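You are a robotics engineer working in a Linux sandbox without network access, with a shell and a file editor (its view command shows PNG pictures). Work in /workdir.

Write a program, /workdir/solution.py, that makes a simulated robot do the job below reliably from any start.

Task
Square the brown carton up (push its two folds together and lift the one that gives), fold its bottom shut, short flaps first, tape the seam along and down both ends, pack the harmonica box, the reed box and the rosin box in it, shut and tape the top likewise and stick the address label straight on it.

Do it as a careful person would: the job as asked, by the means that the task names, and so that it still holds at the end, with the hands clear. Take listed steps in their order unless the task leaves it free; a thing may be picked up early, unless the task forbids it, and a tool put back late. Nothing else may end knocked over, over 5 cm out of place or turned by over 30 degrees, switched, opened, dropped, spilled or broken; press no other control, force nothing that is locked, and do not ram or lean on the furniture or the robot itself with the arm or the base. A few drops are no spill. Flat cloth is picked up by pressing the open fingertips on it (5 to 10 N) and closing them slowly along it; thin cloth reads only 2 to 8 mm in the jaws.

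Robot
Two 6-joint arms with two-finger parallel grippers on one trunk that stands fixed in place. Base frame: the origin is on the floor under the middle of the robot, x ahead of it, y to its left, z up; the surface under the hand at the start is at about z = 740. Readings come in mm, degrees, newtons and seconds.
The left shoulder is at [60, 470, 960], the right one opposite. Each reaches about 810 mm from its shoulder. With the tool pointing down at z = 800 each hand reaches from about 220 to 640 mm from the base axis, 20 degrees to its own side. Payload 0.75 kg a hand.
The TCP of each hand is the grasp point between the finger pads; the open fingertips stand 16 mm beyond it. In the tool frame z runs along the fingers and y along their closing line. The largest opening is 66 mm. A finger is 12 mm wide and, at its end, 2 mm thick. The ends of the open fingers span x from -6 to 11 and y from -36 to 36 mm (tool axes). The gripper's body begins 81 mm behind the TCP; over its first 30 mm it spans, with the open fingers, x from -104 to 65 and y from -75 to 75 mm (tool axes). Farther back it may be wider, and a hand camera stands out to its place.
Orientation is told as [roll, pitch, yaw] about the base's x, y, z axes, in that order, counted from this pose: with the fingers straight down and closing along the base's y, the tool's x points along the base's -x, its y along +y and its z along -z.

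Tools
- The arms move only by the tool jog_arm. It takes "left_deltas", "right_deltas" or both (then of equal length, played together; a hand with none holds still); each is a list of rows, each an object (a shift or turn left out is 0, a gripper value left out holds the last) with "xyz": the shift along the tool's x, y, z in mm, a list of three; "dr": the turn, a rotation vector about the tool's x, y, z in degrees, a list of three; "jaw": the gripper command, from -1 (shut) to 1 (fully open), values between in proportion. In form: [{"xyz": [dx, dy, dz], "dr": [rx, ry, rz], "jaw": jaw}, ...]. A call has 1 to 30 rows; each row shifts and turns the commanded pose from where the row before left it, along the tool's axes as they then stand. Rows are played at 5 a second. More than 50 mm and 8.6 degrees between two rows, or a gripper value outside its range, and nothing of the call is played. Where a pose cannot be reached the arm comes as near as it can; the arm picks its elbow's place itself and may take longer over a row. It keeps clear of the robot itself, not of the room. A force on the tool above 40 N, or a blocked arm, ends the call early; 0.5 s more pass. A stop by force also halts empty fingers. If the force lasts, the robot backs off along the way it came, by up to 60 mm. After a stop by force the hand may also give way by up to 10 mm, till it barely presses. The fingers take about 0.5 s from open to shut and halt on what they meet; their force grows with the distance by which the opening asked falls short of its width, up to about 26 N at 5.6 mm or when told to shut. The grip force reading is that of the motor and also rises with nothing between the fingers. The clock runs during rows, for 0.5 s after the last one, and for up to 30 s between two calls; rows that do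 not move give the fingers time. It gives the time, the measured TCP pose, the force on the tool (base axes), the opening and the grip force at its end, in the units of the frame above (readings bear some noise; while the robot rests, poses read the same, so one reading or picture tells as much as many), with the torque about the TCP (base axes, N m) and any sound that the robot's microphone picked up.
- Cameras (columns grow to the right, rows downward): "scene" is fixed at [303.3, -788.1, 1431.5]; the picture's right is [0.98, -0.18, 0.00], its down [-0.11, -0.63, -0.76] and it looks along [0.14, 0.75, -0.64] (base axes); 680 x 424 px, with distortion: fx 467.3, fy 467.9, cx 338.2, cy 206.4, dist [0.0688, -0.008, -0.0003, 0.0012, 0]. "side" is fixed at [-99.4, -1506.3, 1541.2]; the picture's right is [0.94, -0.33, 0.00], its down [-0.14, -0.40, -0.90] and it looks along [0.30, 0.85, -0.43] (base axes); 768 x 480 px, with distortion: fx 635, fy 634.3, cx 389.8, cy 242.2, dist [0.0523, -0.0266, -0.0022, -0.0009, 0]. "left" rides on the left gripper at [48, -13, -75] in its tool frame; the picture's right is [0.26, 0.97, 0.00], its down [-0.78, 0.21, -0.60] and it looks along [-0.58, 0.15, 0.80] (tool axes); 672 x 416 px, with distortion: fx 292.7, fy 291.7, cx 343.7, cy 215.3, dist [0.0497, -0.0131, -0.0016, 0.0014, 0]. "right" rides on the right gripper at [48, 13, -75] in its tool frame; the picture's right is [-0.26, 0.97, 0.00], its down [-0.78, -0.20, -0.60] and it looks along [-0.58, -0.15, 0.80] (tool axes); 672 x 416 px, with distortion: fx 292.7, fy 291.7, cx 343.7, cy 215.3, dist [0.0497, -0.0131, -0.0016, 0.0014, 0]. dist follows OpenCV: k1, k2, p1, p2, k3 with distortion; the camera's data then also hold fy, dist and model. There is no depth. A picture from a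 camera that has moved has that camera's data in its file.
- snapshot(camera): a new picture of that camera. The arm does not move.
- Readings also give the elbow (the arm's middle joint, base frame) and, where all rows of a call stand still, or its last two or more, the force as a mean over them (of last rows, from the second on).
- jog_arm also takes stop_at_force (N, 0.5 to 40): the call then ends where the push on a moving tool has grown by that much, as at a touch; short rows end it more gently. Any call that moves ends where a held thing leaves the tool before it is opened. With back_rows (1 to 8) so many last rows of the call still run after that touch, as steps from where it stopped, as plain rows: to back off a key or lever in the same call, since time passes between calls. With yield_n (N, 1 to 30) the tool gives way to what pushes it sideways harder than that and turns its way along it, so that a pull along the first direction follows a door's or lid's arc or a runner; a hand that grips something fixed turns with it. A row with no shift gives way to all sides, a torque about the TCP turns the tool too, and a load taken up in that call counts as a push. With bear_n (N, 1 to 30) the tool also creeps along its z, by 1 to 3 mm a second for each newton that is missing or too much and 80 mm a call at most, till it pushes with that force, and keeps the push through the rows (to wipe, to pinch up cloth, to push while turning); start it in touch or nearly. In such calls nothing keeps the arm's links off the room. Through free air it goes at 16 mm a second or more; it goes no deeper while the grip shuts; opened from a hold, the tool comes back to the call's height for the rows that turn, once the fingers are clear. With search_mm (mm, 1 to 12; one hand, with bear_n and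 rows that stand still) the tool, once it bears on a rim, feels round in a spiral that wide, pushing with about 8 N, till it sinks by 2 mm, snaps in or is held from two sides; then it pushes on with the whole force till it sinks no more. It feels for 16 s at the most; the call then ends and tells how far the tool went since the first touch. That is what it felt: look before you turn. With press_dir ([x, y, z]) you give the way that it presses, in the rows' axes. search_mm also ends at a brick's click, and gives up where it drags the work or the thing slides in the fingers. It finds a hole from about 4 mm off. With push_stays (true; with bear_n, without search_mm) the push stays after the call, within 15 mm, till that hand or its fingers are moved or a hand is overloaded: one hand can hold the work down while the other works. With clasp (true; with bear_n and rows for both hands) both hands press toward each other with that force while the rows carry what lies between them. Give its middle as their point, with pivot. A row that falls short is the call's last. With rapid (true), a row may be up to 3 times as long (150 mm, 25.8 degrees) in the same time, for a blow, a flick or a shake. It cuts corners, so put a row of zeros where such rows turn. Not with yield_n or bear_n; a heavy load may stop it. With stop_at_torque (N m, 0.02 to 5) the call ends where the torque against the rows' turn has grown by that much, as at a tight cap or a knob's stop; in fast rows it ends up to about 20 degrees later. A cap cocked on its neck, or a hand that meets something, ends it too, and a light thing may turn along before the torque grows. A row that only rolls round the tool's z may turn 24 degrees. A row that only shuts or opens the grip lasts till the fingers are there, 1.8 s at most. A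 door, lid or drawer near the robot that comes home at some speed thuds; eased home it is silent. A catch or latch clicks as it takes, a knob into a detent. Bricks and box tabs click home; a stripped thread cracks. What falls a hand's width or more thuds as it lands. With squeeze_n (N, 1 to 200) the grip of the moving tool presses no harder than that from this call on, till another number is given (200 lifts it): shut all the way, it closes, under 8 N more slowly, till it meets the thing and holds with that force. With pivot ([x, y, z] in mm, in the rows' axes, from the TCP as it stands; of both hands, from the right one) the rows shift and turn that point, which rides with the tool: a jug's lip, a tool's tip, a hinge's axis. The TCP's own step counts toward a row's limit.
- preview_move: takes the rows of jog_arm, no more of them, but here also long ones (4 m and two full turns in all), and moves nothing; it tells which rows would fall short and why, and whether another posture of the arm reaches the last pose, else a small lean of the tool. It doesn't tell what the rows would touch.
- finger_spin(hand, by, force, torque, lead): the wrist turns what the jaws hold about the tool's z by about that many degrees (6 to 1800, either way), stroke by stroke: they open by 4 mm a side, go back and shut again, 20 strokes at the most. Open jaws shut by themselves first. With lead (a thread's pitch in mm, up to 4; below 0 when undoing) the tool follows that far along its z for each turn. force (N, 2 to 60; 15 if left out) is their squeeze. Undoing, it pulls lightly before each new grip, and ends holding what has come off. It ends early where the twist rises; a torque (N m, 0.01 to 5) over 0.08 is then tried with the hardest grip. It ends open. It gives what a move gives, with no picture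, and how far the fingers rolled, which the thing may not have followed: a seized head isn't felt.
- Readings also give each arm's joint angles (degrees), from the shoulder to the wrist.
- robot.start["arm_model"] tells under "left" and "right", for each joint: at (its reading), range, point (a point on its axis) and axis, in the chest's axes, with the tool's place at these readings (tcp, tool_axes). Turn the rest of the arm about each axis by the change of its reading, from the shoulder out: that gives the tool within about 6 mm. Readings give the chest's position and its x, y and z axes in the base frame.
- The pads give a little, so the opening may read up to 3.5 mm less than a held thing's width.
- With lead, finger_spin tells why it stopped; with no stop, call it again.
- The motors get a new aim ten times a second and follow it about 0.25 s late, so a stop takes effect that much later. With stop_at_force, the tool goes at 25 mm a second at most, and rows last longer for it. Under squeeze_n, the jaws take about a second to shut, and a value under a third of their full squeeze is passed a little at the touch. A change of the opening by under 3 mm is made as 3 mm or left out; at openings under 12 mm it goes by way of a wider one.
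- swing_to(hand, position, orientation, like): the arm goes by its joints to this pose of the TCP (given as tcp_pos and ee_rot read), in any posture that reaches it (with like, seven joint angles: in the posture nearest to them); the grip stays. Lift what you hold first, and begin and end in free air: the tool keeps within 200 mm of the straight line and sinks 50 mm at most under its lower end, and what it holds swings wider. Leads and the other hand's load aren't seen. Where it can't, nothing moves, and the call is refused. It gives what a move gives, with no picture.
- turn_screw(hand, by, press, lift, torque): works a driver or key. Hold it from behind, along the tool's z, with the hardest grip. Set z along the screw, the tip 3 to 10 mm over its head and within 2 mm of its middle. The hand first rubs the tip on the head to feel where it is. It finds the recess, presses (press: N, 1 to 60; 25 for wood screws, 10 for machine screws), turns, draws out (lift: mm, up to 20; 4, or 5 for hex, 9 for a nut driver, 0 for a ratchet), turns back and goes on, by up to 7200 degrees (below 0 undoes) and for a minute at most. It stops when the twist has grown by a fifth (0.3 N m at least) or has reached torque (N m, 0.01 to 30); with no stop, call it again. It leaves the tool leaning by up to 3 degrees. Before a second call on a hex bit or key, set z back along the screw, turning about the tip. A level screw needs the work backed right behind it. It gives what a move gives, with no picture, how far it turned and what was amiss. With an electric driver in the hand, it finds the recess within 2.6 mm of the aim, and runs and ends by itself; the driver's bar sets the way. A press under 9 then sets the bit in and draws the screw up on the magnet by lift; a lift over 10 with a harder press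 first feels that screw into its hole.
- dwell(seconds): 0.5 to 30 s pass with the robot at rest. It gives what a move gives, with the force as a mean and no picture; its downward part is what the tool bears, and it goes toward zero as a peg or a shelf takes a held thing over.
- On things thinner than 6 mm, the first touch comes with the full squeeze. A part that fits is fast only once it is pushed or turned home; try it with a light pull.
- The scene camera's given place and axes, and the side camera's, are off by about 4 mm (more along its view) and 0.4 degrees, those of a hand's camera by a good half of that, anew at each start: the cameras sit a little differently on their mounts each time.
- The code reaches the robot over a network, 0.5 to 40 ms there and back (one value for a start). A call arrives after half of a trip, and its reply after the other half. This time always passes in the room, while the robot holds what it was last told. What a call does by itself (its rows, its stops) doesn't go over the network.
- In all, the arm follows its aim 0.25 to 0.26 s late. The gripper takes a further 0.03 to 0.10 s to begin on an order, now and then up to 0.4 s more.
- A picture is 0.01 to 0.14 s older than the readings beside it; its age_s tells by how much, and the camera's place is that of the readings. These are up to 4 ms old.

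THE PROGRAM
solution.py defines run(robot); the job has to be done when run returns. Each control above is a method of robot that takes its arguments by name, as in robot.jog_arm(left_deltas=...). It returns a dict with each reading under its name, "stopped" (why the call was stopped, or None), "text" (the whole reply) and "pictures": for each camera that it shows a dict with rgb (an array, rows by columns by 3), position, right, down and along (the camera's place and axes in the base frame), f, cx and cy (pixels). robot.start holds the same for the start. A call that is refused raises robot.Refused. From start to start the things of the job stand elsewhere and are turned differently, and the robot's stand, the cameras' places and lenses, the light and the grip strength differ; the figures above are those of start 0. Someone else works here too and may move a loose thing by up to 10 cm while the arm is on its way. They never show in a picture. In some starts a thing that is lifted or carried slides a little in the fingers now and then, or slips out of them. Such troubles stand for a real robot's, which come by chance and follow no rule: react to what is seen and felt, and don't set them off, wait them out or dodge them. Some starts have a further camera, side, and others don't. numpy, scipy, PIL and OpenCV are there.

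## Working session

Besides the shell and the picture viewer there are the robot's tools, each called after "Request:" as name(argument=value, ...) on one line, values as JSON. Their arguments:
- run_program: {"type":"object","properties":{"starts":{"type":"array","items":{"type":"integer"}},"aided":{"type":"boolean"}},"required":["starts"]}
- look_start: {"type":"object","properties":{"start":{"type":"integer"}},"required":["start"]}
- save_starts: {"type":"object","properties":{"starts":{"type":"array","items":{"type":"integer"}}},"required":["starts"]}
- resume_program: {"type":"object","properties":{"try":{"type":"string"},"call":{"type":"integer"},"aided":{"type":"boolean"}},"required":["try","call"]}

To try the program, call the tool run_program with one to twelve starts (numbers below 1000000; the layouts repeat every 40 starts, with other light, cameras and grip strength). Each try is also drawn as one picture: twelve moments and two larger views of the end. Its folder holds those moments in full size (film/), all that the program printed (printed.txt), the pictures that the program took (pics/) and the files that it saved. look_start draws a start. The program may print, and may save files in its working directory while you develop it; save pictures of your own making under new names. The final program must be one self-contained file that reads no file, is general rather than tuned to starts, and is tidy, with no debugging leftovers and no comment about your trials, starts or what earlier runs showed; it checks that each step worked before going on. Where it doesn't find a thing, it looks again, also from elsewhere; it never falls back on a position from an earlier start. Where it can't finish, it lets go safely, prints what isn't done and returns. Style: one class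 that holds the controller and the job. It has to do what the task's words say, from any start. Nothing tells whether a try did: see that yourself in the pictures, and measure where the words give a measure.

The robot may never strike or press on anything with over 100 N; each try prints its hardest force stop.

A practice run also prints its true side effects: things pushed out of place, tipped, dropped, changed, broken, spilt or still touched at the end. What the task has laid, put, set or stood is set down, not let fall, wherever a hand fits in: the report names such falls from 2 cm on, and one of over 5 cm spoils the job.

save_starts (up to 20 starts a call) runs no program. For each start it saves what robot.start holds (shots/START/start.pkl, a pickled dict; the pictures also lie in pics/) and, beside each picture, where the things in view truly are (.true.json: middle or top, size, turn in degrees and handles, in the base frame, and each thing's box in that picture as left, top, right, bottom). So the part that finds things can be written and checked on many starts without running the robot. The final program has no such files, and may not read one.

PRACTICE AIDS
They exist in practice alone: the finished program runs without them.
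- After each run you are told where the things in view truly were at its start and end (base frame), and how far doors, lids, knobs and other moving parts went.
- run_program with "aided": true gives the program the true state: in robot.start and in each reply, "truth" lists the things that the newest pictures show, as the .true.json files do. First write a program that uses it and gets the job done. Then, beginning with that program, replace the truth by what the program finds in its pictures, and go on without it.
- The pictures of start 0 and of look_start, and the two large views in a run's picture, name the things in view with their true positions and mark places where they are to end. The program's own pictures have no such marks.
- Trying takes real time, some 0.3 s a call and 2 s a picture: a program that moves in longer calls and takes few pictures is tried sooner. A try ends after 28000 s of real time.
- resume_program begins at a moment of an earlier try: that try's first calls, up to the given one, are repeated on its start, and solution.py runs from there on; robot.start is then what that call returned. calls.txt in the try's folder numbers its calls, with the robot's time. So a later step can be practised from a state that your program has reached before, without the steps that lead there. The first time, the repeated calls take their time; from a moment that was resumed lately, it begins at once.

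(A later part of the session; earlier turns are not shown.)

Request:
run_program(starts=[145,146,155,159,160,161,162,163,166,167,181,180], aided=true)

```text
start 145: the program ran to its end; ended at 1688 s after 862 calls; force stops 0; side effects: none; picture: runs/082_start145/film.png
truly, at the start (base frame, mm): brown carton middle [376.0, -179.0, 742.0], turned -92.0 degrees; harmonica box middle [299.0, 127.0, 755.0], turned 42.0 degrees; brown carton inside top [332.0, -177.0, 828.0], turned -92.0 degrees; reed box middle [388.0, 274.0, 753.0], turned -95.0 degrees; rosin box middle [302.0, 17.0, 754.0], turned 106.0 degrees; address label middle [453.0, 75.0, 815.0], turned -98.0 degrees; brown carton back wall middle [370.0, -348.0, 752.0], turned to 178.0 degrees (shut 90.0, open 0.0); brown carton left wall middle [378.0, -144.0, 749.0], turned to 2.0 degrees (shut 90.0, open 0.0); brown carton back bottom flap middle [276.0, -345.0, 752.0], turned to 0.0 degrees (shut 90.0, open 0.0); brown carton front bottom flap middle [283.0, -175.0, 742.0], turned to 0.0 degrees (shut 90.0, open 0.0); brown carton left bottom flap middle [288.0, -140.0, 749.0], turned to 0.0 degrees (shut 90.0, open 0.0); label feeder middle [479.0, 71.0, 777.0], turned -98.0 degrees; brown carton right wall middle [369.0, -384.0, 745.0], turned to 2.0 degrees (shut 90.0, open 0.0); brown carton right bottom flap middle [279.0, -380.0, 745.0], turned to -0.0 degrees (shut 90.0, open 0.0); brown carton back top flap middle [464.0, -352.0, 752.0], turned to 0.0 degrees (shut 90.0, open 0.0); brown carton front top flap middle [470.0, -182.0, 742.0], turned to 0.0 degrees (shut 90.0, open 0.0)
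truly, at the end (base frame, mm): brown carton middle [438.0, -73.0, 792.0], turned -42.0 degrees; address label middle [401.0, -108.0, 845.0], turned -130.0 degrees; blue tape gun middle [417.0, -611.0, 769.0], turned 10.0 degrees; brown carton back top flap middle [353.0, -172.0, 843.0], turned to 90.2 degrees (shut 90.0, open 0.0); brown carton right top flap middle [440.0, -192.0, 839.0], turned to 90.0 degrees (shut 90.0, open 0.0); brown carton back wall middle [325.0, -205.0, 792.0], turned to 91.0 degrees (shut 90.0, open 0.0); brown carton right wall middle [472.0, -220.0, 792.0], turned to 89.0 degrees (shut 90.0, open 0.0); brown carton front top flap middle [409.0, -105.0, 843.0], turned to 90.3 degrees (shut 90.0, open 0.0)
truly, parts that move: brown carton back wall turns from 90 (shut) to 0 (open) degrees: 178 at the start, 45 to 178 on the way, 91 at the end; brown carton left wall turns from 90 (shut) to 0 (open) degrees: 2 at the start, 2 to 135 on the way, 89 at the end; brown carton back bottom flap turns from 90 (shut) to 0 (open) degrees: 0 at the start, -2.4 to 90.3 on the way, 90 at the end; brown carton front bottom flap turns from 90 (shut) to 0 (open) degrees: 0 at the start, -0.1 to 90.3 on the way, 90 at the end; brown carton left bottom flap turns from 90 (shut) to 0 (open) degrees: 0 at the start, 0 to 146.3 on the way, 89.7 at the end; brown carton right wall turns from 90 (shut) to 0 (open) degrees: 2 at the start, 2 to 135 on the way, 89 at the end; brown carton right bottom flap turns from 90 (shut) to 0 (open) degrees: -0 at the start, -0 to 147 on the way, 89.7 at the end; brown carton back top flap turns from 90 (shut) to 0 (open) degrees: 0 at the start, -0.2 to 90.3 on the way, 90.2 at the end

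start 146: the program ran to its end; ended at 1612 s after 868 calls; force stops 0; side effects: none; picture: runs/082_start146/film.png
truly, at the start (base frame, mm): brown carton middle [410.0, -207.0, 742.0], turned -94.0 degrees; harmonica box middle [298.0, 41.0, 755.0], turned -80.0 degrees; brown carton inside top [365.0, -205.0, 828.0], turned -94.0 degrees; reed box middle [372.0, 31.0, 753.0], turned -87.0 degrees; rosin box middle [323.0, 176.0, 754.0], turned -80.0 degrees; address label middle [477.0, 113.0, 815.0], turned -98.0 degrees; brown carton left wall middle [412.0, -172.0, 749.0], turned to 2.0 degrees (shut 90.0, open 0.0); brown carton left bottom flap middle [322.0, -167.0, 749.0], turned to 0.0 degrees (shut 90.0, open 0.0); brown carton front bottom flap middle [316.0, -202.0, 742.0], turned to 0.0 degrees (shut 90.0, open 0.0); brown carton back wall middle [399.0, -377.0, 752.0], turned to 178.0 degrees (shut 90.0, open 0.0); brown carton back bottom flap middle [305.0, -371.0, 752.0], turned to 0.0 degrees (shut 90.0, open 0.0); brown carton left top flap middle [502.0, -178.0, 749.0], turned to 0.0 degrees (shut 90.0, open 0.0); brown carton front top flap middle [503.0, -213.0, 742.0], turned to 0.0 degrees (shut 90.0, open 0.0); brown carton right wall middle [397.0, -412.0, 745.0], turned to 2.0 degrees (shut 90.0, open 0.0); brown carton back top flap middle [492.0, -383.0, 752.0], turned to 0.0 degrees (shut 90.0, open 0.0); brown carton right bottom flap middle [307.0, -406.0, 745.0], turned to -0.0 degrees (shut 90.0, open 0.0)
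truly, at the end (base frame, mm): brown carton middle [441.0, -60.0, 792.0], turned -41.0 degrees; address label middle [406.0, -93.0, 845.0], turned -131.0 degrees; brown carton back top flap middle [356.0, -159.0, 843.0], turned to 90.2 degrees (shut 90.0, open 0.0); brown carton right top flap middle [444.0, -177.0, 838.0], turned to 91.9 degrees (shut 90.0, open 0.0); brown carton back wall middle [327.0, -191.0, 792.0], turned to 89.7 degrees (shut 90.0, open 0.0); blue tape gun middle [557.0, -580.0, 769.0], turned -8.0 degrees; brown carton right wall middle [477.0, -205.0, 792.0], turned to 90.3 degrees (shut 90.0, open 0.0)
truly, parts that move: brown carton left wall turns from 90 (shut) to 0 (open) degrees: 2 at the start, 2 to 135 on the way, 90.3 at the end; brown carton left bottom flap turns from 90 (shut) to 0 (open) degrees: 0 at the start, 0 to 149.3 on the way, 89.7 at the end; brown carton front bottom flap turns from 90 (shut) to 0 (open) degrees: 0 at the start, 0 to 90.3 on the way, 90 at the end; brown carton back wall turns from 90 (shut) to 0 (open) degrees: 178 at the start, 45 to 178 on the way, 89.7 at the end; brown carton back bottom flap turns from 90 (shut) to 0 (open) degrees: 0 at the start, -1.6 to 90.3 on the way, 90 at the end; brown carton left top flap turns from 90 (shut) to 0 (open) degrees: 0 at the start, 0 to 135.7 on the way, 90 at the end; brown carton front top flap turns from 90 (shut) to 0 (open) degrees: 0 at the start, -2.1 to 90.4 on the way, 90.3 at the end; brown carton right wall turns from 90 (shut) to 0 (open) degrees: 2 at the start, 2 to 135 on the way, 90.3 at the end
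Couldn't tape the top: the gun has moved.

start 155: the program ran to its end; ended at 1577 s after 827 calls; force stops 0; side effects: none; picture: runs/082_start155/film.png
truly, at the start (base frame, mm): brown carton middle [390.0, -215.0, 742.0], turned -90.0 degrees; harmonica box middle [269.0, -7.0, 755.0], turned -111.0 degrees; brown carton inside top [345.0, -215.0, 828.0], turned -90.0 degrees; reed box middle [368.0, -44.0, 753.0], turned 9.0 degrees; rosin box middle [311.0, 176.0, 754.0], turned -73.0 degrees; address label middle [520.0, 20.0, 815.0], turned -90.0 degrees; brown carton back wall middle [390.0, -385.0, 752.0], turned to 178.0 degrees (shut 90.0, open 0.0); brown carton back top flap middle [484.0, -385.0, 752.0], turned to 0.0 degrees (shut 90.0, open 0.0); brown carton left wall middle [390.0, -180.0, 749.0], turned to 2.0 degrees (shut 90.0, open 0.0); brown carton right wall middle [390.0, -420.0, 745.0], turned to 2.0 degrees (shut 90.0, open 0.0); brown carton front top flap middle [484.0, -215.0, 742.0], turned to 0.0 degrees (shut 90.0, open 0.0); brown carton back bottom flap middle [296.0, -385.0, 752.0], turned to 0.0 degrees (shut 90.0, open 0.0); label feeder middle [546.0, 20.0, 777.0], turned -90.0 degrees; brown carton left top flap middle [480.0, -180.0, 749.0], turned to 0.0 degrees (shut 90.0, open 0.0); brown carton right top flap middle [480.0, -420.0, 745.0], turned to -0.0 degrees (shut 90.0, open 0.0); brown carton front bottom flap middle [296.0, -215.0, 742.0], turned to 0.0 degrees (shut 90.0, open 0.0)
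truly, at the end (base frame, mm): brown carton middle [445.0, -101.0, 792.0], turned -43.0 degrees; address label middle [407.0, -131.0, 845.0], turned -133.0 degrees; blue tape gun middle [422.0, -635.0, 769.0], turned 10.0 degrees; brown carton back top flap middle [355.0, -195.0, 843.0], turned to 90.2 degrees (shut 90.0, open 0.0); brown carton right top flap middle [443.0, -217.0, 837.0], turned to 92.5 degrees (shut 90.0, open 0.0); brown carton back wall middle [325.0, -226.0, 792.0], turned to 89.6 degrees (shut 90.0, open 0.0); brown carton right wall middle [474.0, -247.0, 792.0], turned to 90.4 degrees (shut 90.0, open 0.0); brown carton front top flap middle [416.0, -132.0, 843.0], turned to 90.3 degrees (shut 90.0, open 0.0); brown carton left top flap middle [328.0, -110.0, 839.0], turned to 90.0 degrees (shut 90.0, open 0.0)
truly, parts that move: brown carton back wall turns from 90 (shut) to 0 (open) degrees: 178 at the start, 45 to 178 on the way, 89.6 at the end; brown carton back top flap turns from 90 (shut) to 0 (open) degrees: 0 at the start, -0.2 to 90.3 on the way, 90.2 at the end; brown carton left wall turns from 90 (shut) to 0 (open) degrees: 2 at the start, 2 to 135 on the way, 90.4 at the end; brown carton right wall turns from 90 (shut) to 0 (open) degrees: 2 at the start, 2 to 135 on the way, 90.4 at the end; brown carton front top flap turns from 90 (shut) to 0 (open) degrees: 0 at the start, -1.8 to 90.3 on the way, 90.3 at the end; brown carton back bottom flap turns from 90 (shut) to 0 (open) degrees: 0 at the start, -1.6 to 90.3 on the way, 90 at the end; brown carton left top flap turns from 90 (shut) to 0 (open) degrees: 0 at the start, 0 to 135.7 on the way, 90 at the end; brown carton right top flap turns from 90 (shut) to 0 (open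) degrees: -0 at the start, -0.1 to 152.1 on the way, 92.5 at the end

start 159: the program ran to its end; ended at 2079 s after 1074 calls; force stops 3, the hardest at 44 N; side effects: none; picture: runs/082_start159/film.png
truly, at the start (base frame, mm): brown carton middle [455.0, -216.0, 742.0], turned -172.0 degrees; harmonica box middle [336.0, 187.0, 755.0], turned -108.0 degrees; brown carton inside top [449.0, -172.0, 828.0], turned -172.0 degrees; reed box middle [233.0, 4.0, 753.0], turned 94.0 degrees; rosin box middle [426.0, 149.0, 754.0], turned -77.0 degrees; address label middle [470.0, 20.0, 815.0], turned -90.0 degrees; brown carton back wall middle [287.0, -240.0, 752.0], turned to 178.0 degrees (shut 90.0, open 0.0); brown carton front top flap middle [468.0, -309.0, 742.0], turned to 0.0 degrees (shut 90.0, open 0.0); brown carton left wall middle [490.0, -211.0, 749.0], turned to 2.0 degrees (shut 90.0, open 0.0); brown carton back top flap middle [300.0, -333.0, 752.0], turned to 0.0 degrees (shut 90.0, open 0.0); brown carton left top flap middle [503.0, -300.0, 749.0], turned to 0.0 degrees (shut 90.0, open 0.0); brown carton front bottom flap middle [442.0, -123.0, 742.0], turned to 0.0 degrees (shut 90.0, open 0.0); brown carton right top flap middle [265.0, -334.0, 745.0], turned to -0.0 degrees (shut 90.0, open 0.0); brown carton back bottom flap middle [274.0, -147.0, 752.0], turned to 0.0 degrees (shut 90.0, open 0.0); brown carton left bottom flap middle [478.0, -122.0, 749.0], turned to 0.0 degrees (shut 90.0, open 0.0); label feeder middle [496.0, 20.0, 777.0], turned -90.0 degrees
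truly, at the end (base frame, mm): brown carton middle [463.0, -97.0, 792.0], turned -43.0 degrees; address label middle [380.0, -187.0, 845.0], turned -132.0 degrees; blue tape gun middle [369.0, -634.0, 769.0], turned 9.0 degrees; brown carton back top flap middle [376.0, -195.0, 843.0], turned to 90.2 degrees (shut 90.0, open 0.0); brown carton right top flap middle [461.0, -216.0, 839.0], turned to 90.0 degrees (shut 90.0, open 0.0); brown carton back wall middle [346.0, -226.0, 792.0], turned to 91.3 degrees (shut 90.0, open 0.0); brown carton right wall middle [493.0, -245.0, 792.0], turned to 88.7 degrees (shut 90.0, open 0.0); brown carton front top flap middle [433.0, -129.0, 843.0], turned to 90.2 degrees (shut 90.0, open 0.0); brown carton left top flap middle [348.0, -107.0, 839.0], turned to 90.0 degrees (shut 90.0, open 0.0)
truly, parts that move: brown carton back wall turns from 90 (shut) to 0 (open) degrees: 178 at the start, 45 to 178 on the way, 91.3 at the end; brown carton front top flap turns from 90 (shut) to 0 (open) degrees: 0 at the start, -0.7 to 90.3 on the way, 90.2 at the end; brown carton left wall turns from 90 (shut) to 0 (open) degrees: 2 at the start, 2 to 135 on the way, 88.7 at the end; brown carton back top flap turns from 90 (shut) to 0 (open) degrees: 0 at the start, -0.7 to 90.3 on the way, 90.2 at the end; brown carton left top flap turns from 90 (shut) to 0 (open) degrees: 0 at the start, 0 to 150.1 on the way, 90 at the end; brown carton front bottom flap turns from 90 (shut) to 0 (open) degrees: 0 at the start, -0.3 to 90.3 on the way, 90 at the end; brown carton right top flap turns from 90 (shut) to 0 (open) degrees: -0 at the start, -0 to 147.2 on the way, 90 at the end; brown carton back bottom flap turns from 90 (shut)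 to 0 (open) degrees: 0 at the start, -1.8 to 90.3 on the way, 90 at the end
Couldn't slide the flat carton clear: a move was stopped: stopped in row 4 (right hand): the force on the tool passed its limit at 40 N (the readings are from after the stop); the commanded pose is now the measured one.
Couldn't slide the flat carton clear: a move was stopped: stopped in row 4 (right hand): the force on the tool passed its limit at 44 N (the readings are from after the stop); the commanded pose is now the measured one.
Couldn't slide the flat carton clear: a move was stopped: stopped in row 4 (right hand): the force on the tool passed its limit at 42 N (the readings are from after the stop); the commanded pose is now the measured one.

start 160: the program ran to its end; ended at 1706 s after 895 calls; force stops 0; side effects: none; picture: runs/082_start160/film.png
truly, at the start (base frame, mm): brown carton middle [359.0, -225.0, 742.0], turned -4.0 degrees; harmonica box middle [417.0, 184.0, 755.0], turned -66.0 degrees; brown carton inside top [356.0, -270.0, 828.0], turned -4.0 degrees; reed box middle [359.0, 9.0, 753.0], turned 139.0 degrees; rosin box middle [317.0, 203.0, 754.0], turned 127.0 degrees; address label middle [549.0, 38.0, 815.0], turned -92.0 degrees; brown carton back bottom flap middle [523.0, -329.0, 752.0], turned to 0.0 degrees (shut 90.0, open 0.0); brown carton right bottom flap middle [558.0, -327.0, 745.0], turned to -0.0 degrees (shut 90.0, open 0.0); brown carton back wall middle [529.0, -235.0, 752.0], turned to 178.0 degrees (shut 90.0, open 0.0); brown carton front bottom flap middle [353.0, -319.0, 742.0], turned to 0.0 degrees (shut 90.0, open 0.0); brown carton left bottom flap middle [319.0, -313.0, 749.0], turned to 0.0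 degrees (shut 90.0, open 0.0); brown carton left wall middle [324.0, -223.0, 749.0], turned to 2.0 degrees (shut 90.0, open 0.0); brown carton back top flap middle [534.0, -142.0, 752.0], turned to 0.0 degrees (shut 90.0, open 0.0); brown carton right top flap middle [569.0, -148.0, 745.0], turned to -0.0 degrees (shut 90.0, open 0.0); blue tape gun middle [417.0, -587.0, 769.0], turned 22.0 degrees; brown carton front top flap middle [365.0, -131.0, 742.0], turned to 0.0 degrees (shut 90.0, open 0.0)
truly, at the end (base frame, mm): brown carton middle [445.0, -75.0, 792.0], turned -43.0 degrees; address label middle [411.0, -107.0, 845.0], turned -133.0 degrees; blue tape gun middle [420.0, -587.0, 769.0], turned 21.0 degrees; brown carton right top flap middle [444.0, -195.0, 839.0], turned to 90.0 degrees (shut 90.0, open 0.0); brown carton back top flap middle [360.0, -174.0, 843.0], turned to 90.2 degrees (shut 90.0, open 0.0); brown carton back wall middle [330.0, -206.0, 792.0], turned to 91.9 degrees (shut 90.0, open 0.0); brown carton right wall middle [476.0, -224.0, 792.0], turned to 88.1 degrees (shut 90.0, open 0.0); brown carton front top flap middle [415.0, -107.0, 843.0], turned to 90.3 degrees (shut 90.0, open 0.0)
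truly, parts that move: brown carton back bottom flap turns from 90 (shut) to 0 (open) degrees: 0 at the start, -1.5 to 90.3 on the way, 90 at the end; brown carton right bottom flap turns from 90 (shut) to 0 (open) degrees: -0 at the start, -0 to 146.8 on the way, 89.7 at the end; brown carton back wall turns from 90 (shut) to 0 (open) degrees: 178 at the start, 45 to 178 on the way, 91.9 at the end; brown carton front bottom flap turns from 90 (shut) to 0 (open) degrees: 0 at the start, -0.2 to 90.3 on the way, 90 at the end; brown carton left bottom flap turns from 90 (shut) to 0 (open) degrees: 0 at the start, 0 to 148.4 on the way, 89.7 at the end; brown carton left wall turns from 90 (shut) to 0 (open) degrees: 2 at the start, 2 to 135 on the way, 88.1 at the end; brown carton back top flap turns from 90 (shut) to 0 (open) degrees: 0 at the start, -0.1 to 90.3 on the way, 90.2 at the end; brown carton right top flap turns from 90 (shut) to 0 (open) degrees: -0 at the start, -0 to 147.1 on the way, 90 at the end
Couldn't slide the flat carton clear: there is no room or reach for the next move.

start 161: the program ran to its end; ended at 1551 s after 800 calls; force stops 0; side effects: none; picture: runs/082_start161/film.png
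truly, at the start (base frame, mm): brown carton middle [390.0, -165.0, 742.0], turned -90.0 degrees; harmonica box middle [274.0, 33.0, 755.0], turned 102.0 degrees; brown carton inside top [345.0, -165.0, 828.0], turned -90.0 degrees; reed box middle [369.0, 109.0, 753.0], turned -75.0 degrees; rosin box middle [513.0, 178.0, 754.0], turned 156.0 degrees; address label middle [520.0, 70.0, 815.0], turned -90.0 degrees; label feeder middle [546.0, 70.0, 777.0], turned -90.0 degrees; brown carton back wall middle [390.0, -335.0, 752.0], turned to 178.0 degrees (shut 90.0, open 0.0); brown carton back bottom flap middle [296.0, -335.0, 752.0], turned to 0.0 degrees (shut 90.0, open 0.0); brown carton left wall middle [390.0, -130.0, 749.0], turned to 2.0 degrees (shut 90.0, open 0.0); brown carton front bottom flap middle [296.0, -165.0, 742.0], turned to 0.0 degrees (shut 90.0, open 0.0); brown carton right wall middle [390.0, -370.0, 745.0], turned to 2.0 degrees (shut 90.0, open 0.0); brown carton left bottom flap middle [300.0, -130.0, 749.0], turned to 0.0 degrees (shut 90.0, open 0.0); brown carton back top flap middle [484.0, -335.0, 752.0], turned to 0.0 degrees (shut 90.0, open 0.0); brown carton front top flap middle [484.0, -165.0, 742.0], turned to 0.0 degrees (shut 90.0, open 0.0); brown carton right bottom flap middle [300.0, -370.0, 745.0], turned to -0.0 degrees (shut 90.0, open 0.0)
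truly, at the end (base frame, mm): brown carton middle [440.0, -78.0, 792.0], turned -43.0 degrees; address label middle [405.0, -111.0, 845.0], turned -131.0 degrees; blue tape gun middle [429.0, -588.0, 769.0], turned 11.0 degrees; brown carton right top flap middle [439.0, -197.0, 838.0], turned to 92.2 degrees (shut 90.0, open 0.0); brown carton back top flap middle [354.0, -176.0, 843.0], turned to 90.3 degrees (shut 90.0, open 0.0); brown carton back wall middle [324.0, -207.0, 792.0], turned to 91.4 degrees (shut 90.0, open 0.0); brown carton right wall middle [471.0, -226.0, 792.0], turned to 88.6 degrees (shut 90.0, open 0.0); brown carton front top flap middle [411.0, -109.0, 843.0], turned to 90.3 degrees (shut 90.0, open 0.0)
truly, parts that move: brown carton back wall turns from 90 (shut) to 0 (open) degrees: 178 at the start, 45 to 178 on the way, 91.4 at the end; brown carton back bottom flap turns from 90 (shut) to 0 (open) degrees: 0 at the start, -1.8 to 90.3 on the way, 90 at the end; brown carton left wall turns from 90 (shut) to 0 (open) degrees: 2 at the start, 2 to 135 on the way, 88.6 at the end; brown carton front bottom flap turns from 90 (shut) to 0 (open) degrees: 0 at the start, 0 to 90.3 on the way, 90 at the end; brown carton right wall turns from 90 (shut) to 0 (open) degrees: 2 at the start, 2 to 135 on the way, 88.6 at the end; brown carton left bottom flap turns from 90 (shut) to 0 (open) degrees: 0 at the start, 0 to 144 on the way, 89.7 at the end; brown carton back top flap turns from 90 (shut) to 0 (open) degrees: 0 at the start, -1.1 to 90.4 on the way, 90.3 at the end; brown carton front top flap turns from 90 (shut) to 0 (open) degrees: 0 at the start, -0.7 to 90.3 on the way, 90.3 at the end

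start 162: the program ran to its end; ended at 1549 s after 824 calls; force stops 0; side effects: none; picture: runs/082_start162/film.png
truly, at the start (base frame, mm): brown carton middle [329.0, -125.0, 742.0], turned -63.0 degrees; harmonica box middle [266.0, 123.0, 755.0], turned 100.0 degrees; brown carton inside top [289.0, -145.0, 828.0], turned -63.0 degrees; reed box middle [372.0, 89.0, 753.0], turned -172.0 degrees; rosin box middle [415.0, 247.0, 754.0], turned 38.0 degrees; address label middle [583.0, 7.0, 815.0], turned -87.0 degrees; brown carton back wall middle [406.0, -276.0, 752.0], turned to 178.0 degrees (shut 90.0, open 0.0); brown carton back bottom flap middle [322.0, -319.0, 752.0], turned to 0.0 degrees (shut 90.0, open 0.0); brown carton right wall middle [421.0, -308.0, 745.0], turned to 2.0 degrees (shut 90.0, open 0.0); brown carton back top flap middle [489.0, -234.0, 752.0], turned to 0.0 degrees (shut 90.0, open 0.0); brown carton left wall middle [313.0, -93.0, 749.0], turned to 2.0 degrees (shut 90.0, open 0.0); brown carton front bottom flap middle [245.0, -167.0, 742.0], turned to 0.0 degrees (shut 90.0, open 0.0); brown carton right bottom flap middle [341.0, -348.0, 745.0], turned to -0.0 degrees (shut 90.0, open 0.0); brown carton left bottom flap middle [233.0, -134.0, 749.0], turned to 0.0 degrees (shut 90.0, open 0.0); brown carton front top flap middle [413.0, -82.0, 742.0], turned to 0.0 degrees (shut 90.0, open 0.0); brown carton right top flap middle [502.0, -267.0, 745.0], turned to -0.0 degrees (shut 90.0, open 0.0)
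truly, at the end (base frame, mm): brown carton middle [417.0, -94.0, 792.0], turned -40.0 degrees; address label middle [384.0, -130.0, 845.0], turned -127.0 degrees; brown carton right top flap middle [423.0, -214.0, 839.0], turned to 90.0 degrees (shut 90.0, open 0.0); brown carton back top flap middle [338.0, -198.0, 843.0], turned to 90.2 degrees (shut 90.0, open 0.0); blue tape gun middle [517.0, -532.0, 769.0], turned 21.0 degrees; brown carton back wall middle [310.0, -231.0, 792.0], turned to 92.0 degrees (shut 90.0, open 0.0); brown carton right wall middle [457.0, -241.0, 792.0], turned to 88.0 degrees (shut 90.0, open 0.0); brown carton front top flap middle [390.0, -127.0, 843.0], turned to 90.3 degrees (shut 90.0, open 0.0); brown carton left top flap middle [304.0, -111.0, 839.0], turned to 90.0 degrees (shut 90.0, open 0.0)
truly, parts that move: brown carton back wall turns from 90 (shut) to 0 (open) degrees: 178 at the start, 45 to 178 on the way, 92 at the end; brown carton back bottom flap turns from 90 (shut) to 0 (open) degrees: 0 at the start, -1.5 to 90.3 on the way, 90 at the end; brown carton right wall turns from 90 (shut) to 0 (open) degrees: 2 at the start, 2 to 135 on the way, 88 at the end; brown carton back top flap turns from 90 (shut) to 0 (open) degrees: 0 at the start, -0.3 to 90.3 on the way, 90.2 at the end; brown carton left wall turns from 90 (shut) to 0 (open) degrees: 2 at the start, 2 to 135 on the way, 88 at the end; brown carton front bottom flap turns from 90 (shut) to 0 (open) degrees: 0 at the start, 0 to 90.3 on the way, 90 at the end; brown carton right bottom flap turns from 90 (shut) to 0 (open) degrees: -0 at the start, -0 to 148.4 on the way, 89.7 at the end; brown carton left bottom flap turns from 90 (shut) to 0 (open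) degrees: 0 at the start, 0 to 147.4 on the way, 89.7 at the end
Couldn't put the rosin box aside: the rosin box has moved.

start 163: the program ran to its end; ended at 1536 s after 811 calls; force stops 0; side effects: none; picture: runs/082_start163/film.png
truly, at the start (base frame, mm): brown carton middle [394.0, -198.0, 742.0], turned -75.0 degrees; harmonica box middle [283.0, 15.0, 755.0], turned -73.0 degrees; brown carton inside top [351.0, -210.0, 828.0], turned -75.0 degrees; reed box middle [389.0, 30.0, 753.0], turned 4.0 degrees; rosin box middle [261.0, 135.0, 754.0], turned 133.0 degrees; address label middle [521.0, 46.0, 815.0], turned -89.0 degrees; brown carton left bottom flap middle [298.0, -187.0, 749.0], turned to 0.0 degrees (shut 90.0, open 0.0); brown carton front bottom flap middle [303.0, -222.0, 742.0], turned to 0.0 degrees (shut 90.0, open 0.0); brown carton left wall middle [385.0, -164.0, 749.0], turned to 2.0 degrees (shut 90.0, open 0.0); brown carton back bottom flap middle [347.0, -386.0, 752.0], turned to 0.0 degrees (shut 90.0, open 0.0); brown carton back wall middle [437.0, -362.0, 752.0], turned to 178.0 degrees (shut 90.0, open 0.0); brown carton left top flap middle [472.0, -141.0, 749.0], turned to 0.0 degrees (shut 90.0, open 0.0); brown carton front top flap middle [484.0, -174.0, 742.0], turned to 0.0 degrees (shut 90.0, open 0.0); brown carton right bottom flap middle [359.0, -419.0, 745.0], turned to -0.0 degrees (shut 90.0, open 0.0); brown carton right wall middle [446.0, -396.0, 745.0], turned to 2.0 degrees (shut 90.0, open 0.0); label feeder middle [547.0, 46.0, 777.0], turned -89.0 degrees
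truly, at the end (base frame, mm): brown carton middle [443.0, -78.0, 792.0], turned -42.0 degrees; address label middle [408.0, -111.0, 845.0], turned -132.0 degrees; blue tape gun middle [473.0, -624.0, 769.0], turned 11.0 degrees; brown carton right top flap middle [442.0, -194.0, 838.0], turned to 92.1 degrees (shut 90.0, open 0.0); brown carton back top flap middle [354.0, -173.0, 843.0], turned to 90.2 degrees (shut 90.0, open 0.0); brown carton back wall middle [325.0, -205.0, 792.0], turned to 89.7 degrees (shut 90.0, open 0.0); brown carton right wall middle [474.0, -224.0, 792.0], turned to 90.3 degrees (shut 90.0, open 0.0)
truly, parts that move: brown carton left bottom flap turns from 90 (shut) to 0 (open) degrees: 0 at the start, 0 to 147.6 on the way, 89.7 at the end; brown carton front bottom flap turns from 90 (shut) to 0 (open) degrees: 0 at the start, 0 to 90.3 on the way, 90 at the end; brown carton left wall turns from 90 (shut) to 0 (open) degrees: 2 at the start, 2 to 135 on the way, 90.3 at the end; brown carton back bottom flap turns from 90 (shut) to 0 (open) degrees: 0 at the start, -1.6 to 90.3 on the way, 90 at the end; brown carton back wall turns from 90 (shut) to 0 (open) degrees: 178 at the start, 45 to 178 on the way, 89.7 at the end; brown carton left top flap turns from 90 (shut) to 0 (open) degrees: 0 at the start, 0 to 135.8 on the way, 90 at the end; brown carton front top flap turns from 90 (shut) to 0 (open) degrees: 0 at the start, -2.1 to 90.3 on the way, 90.3 at the end; brown carton right bottom flap turns from 90 (shut) to 0 (open) degrees: -0 at the start, -0 to 148.6 on the way, 89.7 at the end

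start 166: the program ran to its end; ended at 956 s after 418 calls; force stops 0; side effects: none; picture: runs/082_start166/film.png
truly, at the start (base frame, mm): brown carton middle [393.0, -133.0, 742.0], turned -95.0 degrees; harmonica box middle [253.0, 93.0, 755.0], turned -53.0 degrees; brown carton inside top [349.0, -130.0, 828.0], turned -95.0 degrees; reed box middle [359.0, 289.0, 753.0], turned 78.0 degrees; rosin box middle [255.0, 250.0, 754.0], turned -50.0 degrees; address label middle [470.0, 120.0, 815.0], turned -90.0 degrees; brown carton left bottom flap middle [306.0, -91.0, 749.0], turned to 0.0 degrees (shut 90.0, open 0.0); brown carton front bottom flap middle [299.0, -126.0, 742.0], turned to 0.0 degrees (shut 90.0, open 0.0); brown carton left wall middle [396.0, -98.0, 749.0], turned to 2.0 degrees (shut 90.0, open 0.0); label feeder middle [496.0, 120.0, 777.0], turned -90.0 degrees; brown carton left top flap middle [486.0, -106.0, 749.0], turned to 0.0 degrees (shut 90.0, open 0.0); brown carton front top flap middle [487.0, -141.0, 742.0], turned to 0.0 degrees (shut 90.0, open 0.0); brown carton back bottom flap middle [286.0, -295.0, 752.0], turned to 0.0 degrees (shut 90.0, open 0.0); brown carton back wall middle [379.0, -303.0, 752.0], turned to 178.0 degrees (shut 90.0, open 0.0); brown carton right bottom flap middle [287.0, -330.0, 745.0], turned to -0.0 degrees (shut 90.0, open 0.0); brown carton right wall middle [376.0, -338.0, 745.0], turned to 2.0 degrees (shut 90.0, open 0.0)
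truly, at the end (base frame, mm): brown carton middle [305.0, -174.0, 876.0], turned -47.0 degrees; harmonica box middle [500.0, 283.0, 755.0], turned 0.0 degrees; brown carton inside top [369.0, -115.0, 921.0], turned -47.0 degrees; reed box middle [379.0, 383.0, 753.0], turned 0.0 degrees; rosin box middle [274.0, 301.0, 754.0], turned 1.0 degrees; address label middle [470.0, 120.0, 815.0], turned -90.0 degrees; brown carton front bottom flap middle [305.0, -174.0, 970.0], turned to 0.0 degrees (shut 90.0, open 0.0); blue tape gun middle [420.0, -535.0, 769.0], turned 11.0 degrees; brown carton right bottom flap middle [426.0, -174.0, 922.0], turned to 91.4 degrees (shut 90.0, open 0.0); brown carton right wall middle [454.0, -206.0, 876.0], turned to 87.7 degrees (shut 90.0, open 0.0); brown carton right top flap middle [454.0, -206.0, 787.0], turned to -0.0 degrees (shut 90.0, open 0.0); brown carton front top flap middle [306.0, -174.0, 783.0], turned to 0.3 degrees (shut 90.0, open 0.0); brown carton back bottom flap middle [437.0, -60.0, 970.0], turned to -1.4 degrees (shut 90.0, open 0.0); brown carton left bottom flap middle [316.0, -61.0, 922.0], turned to 92.0 degrees (shut 90.0, open 0.0)
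truly, parts that move: brown carton left bottom flap turns from 90 (shut) to 0 (open) degrees: 0 at the start, 0 to 150.5 on the way, 92 at the end; brown carton front bottom flap turns from 90 (shut) to 0 (open) degrees: 0 at the start, -0.1 to 0 on the way, 0 at the end; brown carton left wall turns from 90 (shut) to 0 (open) degrees: 2 at the start, 2 to 135 on the way, 87.7 at the end; brown carton left top flap turns from 90 (shut) to 0 (open) degrees: 0 at the start, 0 to 0 on the way, -0 at the end; brown carton front top flap turns from 90 (shut) to 0 (open) degrees: 0 at the start, 0 to 1.3 on the way, 0.3 at the end; brown carton back bottom flap turns from 90 (shut) to 0 (open) degrees: 0 at the start, -1.6 to 0 on the way, -1.4 at the end; brown carton back wall turns from 90 (shut) to 0 (open) degrees: 178 at the start, 45 to 178 on the way, 92.3 at the end; brown carton right bottom flap turns from 90 (shut) to 0 (open) degrees: -0 at the start, -0 to 147.3 on the way, 91.4 at the end
Couldn't put the reed box aside: the reed box has moved.
Couldn't put the harmonica box aside: a move was stopped: stopped in row 21 (left hand): the held thing left the tool; the commanded pose is now the measured one.
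Giving up, as it didn't manage to fold the short bottom flaps. Not done: tape the bottom, turn the carton over, pack the harmonica box, pack the reed box, pack the rosin box, fold the short top flaps, tape the top, lay the label on, press the label down.

start 167: the program ran to its end; ended at 1616 s after 878 calls; force stops 0; side effects: none; picture: runs/082_start167/film.png
truly, at the start (base frame, mm): brown carton middle [390.0, -241.0, 742.0], turned -96.0 degrees; harmonica box middle [378.0, -39.0, 755.0], turned 162.0 degrees; brown carton inside top [345.0, -237.0, 828.0], turned -96.0 degrees; reed box middle [315.0, 169.0, 753.0], turned 151.0 degrees; rosin box middle [450.0, 76.0, 754.0], turned -164.0 degrees; address label middle [586.0, 23.0, 815.0], turned -111.0 degrees; brown carton back top flap middle [465.0, -420.0, 752.0], turned to 0.0 degrees (shut 90.0, open 0.0); brown carton back wall middle [372.0, -410.0, 752.0], turned to 178.0 degrees (shut 90.0, open 0.0); brown carton right top flap middle [457.0, -455.0, 745.0], turned to -0.0 degrees (shut 90.0, open 0.0); brown carton right wall middle [368.0, -445.0, 745.0], turned to 2.0 degrees (shut 90.0, open 0.0); brown carton front top flap middle [483.0, -251.0, 742.0], turned to 0.0 degrees (shut 90.0, open 0.0); brown carton left top flap middle [483.0, -216.0, 749.0], turned to 0.0 degrees (shut 90.0, open 0.0); brown carton left wall middle [394.0, -206.0, 749.0], turned to 2.0 degrees (shut 90.0, open 0.0); brown carton back bottom flap middle [278.0, -400.0, 752.0], turned to 0.0 degrees (shut 90.0, open 0.0); brown carton right bottom flap middle [278.0, -436.0, 745.0], turned to -0.0 degrees (shut 90.0, open 0.0); brown carton left bottom flap middle [304.0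, -197.0, 749.0], turned to 0.0 degrees (shut 90.0, open 0.0)
truly, at the end (base frame, mm): brown carton middle [441.0, -78.0, 792.0], turned -43.0 degrees; address label middle [407.0, -109.0, 845.0], turned -133.0 degrees; brown carton right top flap middle [440.0, -195.0, 839.0], turned to 90.0 degrees (shut 90.0, open 0.0); brown carton back top flap middle [353.0, -173.0, 843.0], turned to 90.1 degrees (shut 90.0, open 0.0); brown carton back wall middle [323.0, -205.0, 792.0], turned to 90.3 degrees (shut 90.0, open 0.0); brown carton right wall middle [471.0, -225.0, 792.0], turned to 89.7 degrees (shut 90.0, open 0.0); blue tape gun middle [560.0, -648.0, 769.0], turned 23.0 degrees; brown carton front top flap middle [412.0, -109.0, 843.0], turned to 90.3 degrees (shut 90.0, open 0.0)
truly, parts that move: brown carton back top flap turns from 90 (shut) to 0 (open) degrees: 0 at the start, -0.6 to 90.3 on the way, 90.1 at the end; brown carton back wall turns from 90 (shut) to 0 (open) degrees: 178 at the start, 45 to 178 on the way, 90.3 at the end; brown carton right top flap turns from 90 (shut) to 0 (open) degrees: -0 at the start, -0 to 135.8 on the way, 90 at the end; brown carton right wall turns from 90 (shut) to 0 (open) degrees: 2 at the start, 2 to 135 on the way, 89.7 at the end; brown carton front top flap turns from 90 (shut) to 0 (open) degrees: 0 at the start, -1.8 to 90.3 on the way, 90.3 at the end; brown carton left top flap turns from 90 (shut) to 0 (open) degrees: 0 at the start, 0 to 148.5 on the way, 90 at the end; brown carton left wall turns from 90 (shut) to 0 (open) degrees: 2 at the start, 2 to 135 on the way, 89.7 at the end; brown carton back bottom flap turns from 90 (shut) to 0 (open) degrees: 0 at the start, -1.4 to 90.3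 on the way, 90 at the end
Couldn't tape the bottom: a move was stopped: stopped in row 5 (right hand): the held thing left the tool; the commanded pose is now the measured one.

start 181: the program ran to its end; ended at 1683 s after 875 calls; force stops 0; side effects: none; picture: runs/082_start181/film.png
truly, at the start (base frame, mm): brown carton middle [336.0, -215.0, 742.0], turned -77.0 degrees; harmonica box middle [221.0, 56.0, 755.0], turned -92.0 degrees; brown carton inside top [293.0, -225.0, 828.0], turned -77.0 degrees; reed box middle [308.0, 21.0, 753.0], turned -102.0 degrees; rosin box middle [284.0, 197.0, 754.0], turned 144.0 degrees; address label middle [541.0, -42.0, 815.0], turned -87.0 degrees; brown carton back top flap middle [466.0, -359.0, 752.0], turned to 0.0 degrees (shut 90.0, open 0.0); brown carton back wall middle [375.0, -381.0, 752.0], turned to 178.0 degrees (shut 90.0, open 0.0); brown carton right top flap middle [471.0, -394.0, 745.0], turned to -0.0 degrees (shut 90.0, open 0.0); brown carton right wall middle [383.0, -415.0, 745.0], turned to 2.0 degrees (shut 90.0, open 0.0); brown carton back bottom flap middle [284.0, -402.0, 752.0], turned to 0.0 degrees (shut 90.0, open 0.0); brown carton right bottom flap middle [296.0, -435.0, 745.0], turned to -0.0 degrees (shut 90.0, open 0.0); brown carton front top flap middle [428.0, -194.0, 742.0], turned to 0.0 degrees (shut 90.0, open 0.0); blue tape gun middle [419.0, -596.0, 769.0], turned 8.0 degrees; brown carton left top flap middle [416.0, -160.0, 749.0], turned to 0.0 degrees (shut 90.0, open 0.0); label feeder middle [567.0, -40.0, 777.0], turned -87.0 degrees
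truly, at the end (base frame, mm): brown carton middle [460.0, -185.0, 792.0], turned -55.0 degrees; address label middle [356.0, -254.0, 845.0], turned -145.0 degrees; brown carton right top flap middle [434.0, -301.0, 839.0], turned to 90.0 degrees (shut 90.0, open 0.0); brown carton back top flap middle [355.0, -263.0, 843.0], turned to 90.3 degrees (shut 90.0, open 0.0); brown carton right wall middle [460.0, -336.0, 792.0], turned to 89.0 degrees (shut 90.0, open 0.0); brown carton back wall middle [319.0, -288.0, 792.0], turned to 91.0 degrees (shut 90.0, open 0.0); blue tape gun middle [422.0, -595.0, 769.0], turned 7.0 degrees; brown carton front top flap middle [424.0, -210.0, 843.0], turned to 90.2 degrees (shut 90.0, open 0.0); brown carton back bottom flap middle [355.0, -263.0, 742.0], turned to 90.0 degrees (shut 90.0, open 0.0)
truly, parts that move: brown carton back top flap turns from 90 (shut) to 0 (open) degrees: 0 at the start, 0 to 90.3 on the way, 90.3 at the end; brown carton back wall turns from 90 (shut) to 0 (open) degrees: 178 at the start, 45 to 178 on the way, 91 at the end; brown carton right top flap turns from 90 (shut) to 0 (open) degrees: -0 at the start, -0 to 148.4 on the way, 90 at the end; brown carton right wall turns from 90 (shut) to 0 (open) degrees: 2 at the start, 2 to 135 on the way, 89 at the end; brown carton back bottom flap turns from 90 (shut) to 0 (open) degrees: 0 at the start, -1.8 to 90.3 on the way, 90 at the end; brown carton right bottom flap turns from 90 (shut) to 0 (open) degrees: -0 at the start, -0 to 147.6 on the way, 89.7 at the end; brown carton front top flap turns from 90 (shut) to 0 (open) degrees: 0 at the start, -1.3 to 90.3 on the way, 90.2 at the end; brown carton left top flap turns from 90 (shut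) to 0 (open) degrees: 0 at the start, 0 to 149 on the way, 90 at the end
Couldn't put the harmonica box aside: no hand finds a way to move the harmonica box.

start 180: the program ran to its end; ended at 1691 s after 879 calls; force stops 0; side effects: none; picture: runs/082_start180/film.png
truly, at the start (base frame, mm): brown carton middle [394.0, -150.0, 742.0], turned -72.0 degrees; harmonica box middle [299.0, 81.0, 755.0], turned -7.0 degrees; brown carton inside top [352.0, -163.0, 828.0], turned -72.0 degrees; reed box middle [608.0, -93.0, 753.0], turned 114.0 degrees; rosin box middle [458.0, 267.0, 754.0], turned 168.0 degrees; address label middle [458.0, 72.0, 815.0], turned -76.0 degrees; label feeder middle [483.0, 79.0, 777.0], turned -76.0 degrees; brown carton left bottom flap middle [298.0, -144.0, 749.0], turned to 0.0 degrees (shut 90.0, open 0.0); brown carton front bottom flap middle [305.0, -178.0, 742.0], turned to 0.0 degrees (shut 90.0, open 0.0); brown carton left wall middle [384.0, -117.0, 749.0], turned to 2.0 degrees (shut 90.0, open 0.0); brown carton left top flap middle [470.0, -89.0, 749.0], turned to 0.0 degrees (shut 90.0, open 0.0); brown carton front top flap middle [484.0, -122.0, 742.0], turned to 0.0 degrees (shut 90.0, open 0.0); brown carton back bottom flap middle [356.0, -340.0, 752.0], turned to 0.0 degrees (shut 90.0, open 0.0); brown carton back wall middle [446.0, -312.0, 752.0], turned to 178.0 degrees (shut 90.0, open 0.0); brown carton right bottom flap middle [371.0, -373.0, 745.0], turned to -0.0 degrees (shut 90.0, open 0.0); brown carton right wall middle [456.0, -346.0, 745.0], turned to 2.0 degrees (shut 90.0, open 0.0)
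truly, at the end (base frame, mm): brown carton middle [450.0, -92.0, 792.0], turned -46.0 degrees; address label middle [416.0, -122.0, 845.0], turned -136.0 degrees; blue tape gun middle [500.0, -550.0, 769.0], turned 30.0 degrees; brown carton right top flap middle [442.0, -209.0, 838.0], turned to 91.8 degrees (shut 90.0, open 0.0); brown carton back top flap middle [355.0, -182.0, 843.0], turned to 90.2 degrees (shut 90.0, open 0.0); brown carton back wall middle [324.0, -212.0, 792.0], turned to 89.7 degrees (shut 90.0, open 0.0); brown carton right wall middle [471.0, -240.0, 792.0], turned to 90.3 degrees (shut 90.0, open 0.0); brown carton front top flap middle [419.0, -122.0, 843.0], turned to 90.3 degrees (shut 90.0, open 0.0)
truly, parts that move: brown carton left bottom flap turns from 90 (shut) to 0 (open) degrees: 0 at the start, 0 to 149.2 on the way, 89.7 at the end; brown carton front bottom flap turns from 90 (shut) to 0 (open) degrees: 0 at the start, 0 to 90.3 on the way, 90 at the end; brown carton left wall turns from 90 (shut) to 0 (open) degrees: 2 at the start, 2 to 135 on the way, 90.3 at the end; brown carton left top flap turns from 90 (shut) to 0 (open) degrees: 0 at the start, 0 to 135.6 on the way, 90 at the end; brown carton front top flap turns from 90 (shut) to 0 (open) degrees: 0 at the start, -1.4 to 90.3 on the way, 90.3 at the end; brown carton back bottom flap turns from 90 (shut) to 0 (open) degrees: 0 at the start, -2.3 to 90.3 on the way, 90 at the end; brown carton back wall turns from 90 (shut) to 0 (open) degrees: 178 at the start, 45 to 178 on the way, 89.7 at the end; brown carton right bottom flap turns from 90 (shut) to 0 (open) degrees: -0 at the start, -0 to 147.8 on the way, 89.7 at the end
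Couldn't pack the reed box: the reed box doesn't come within reach.
```

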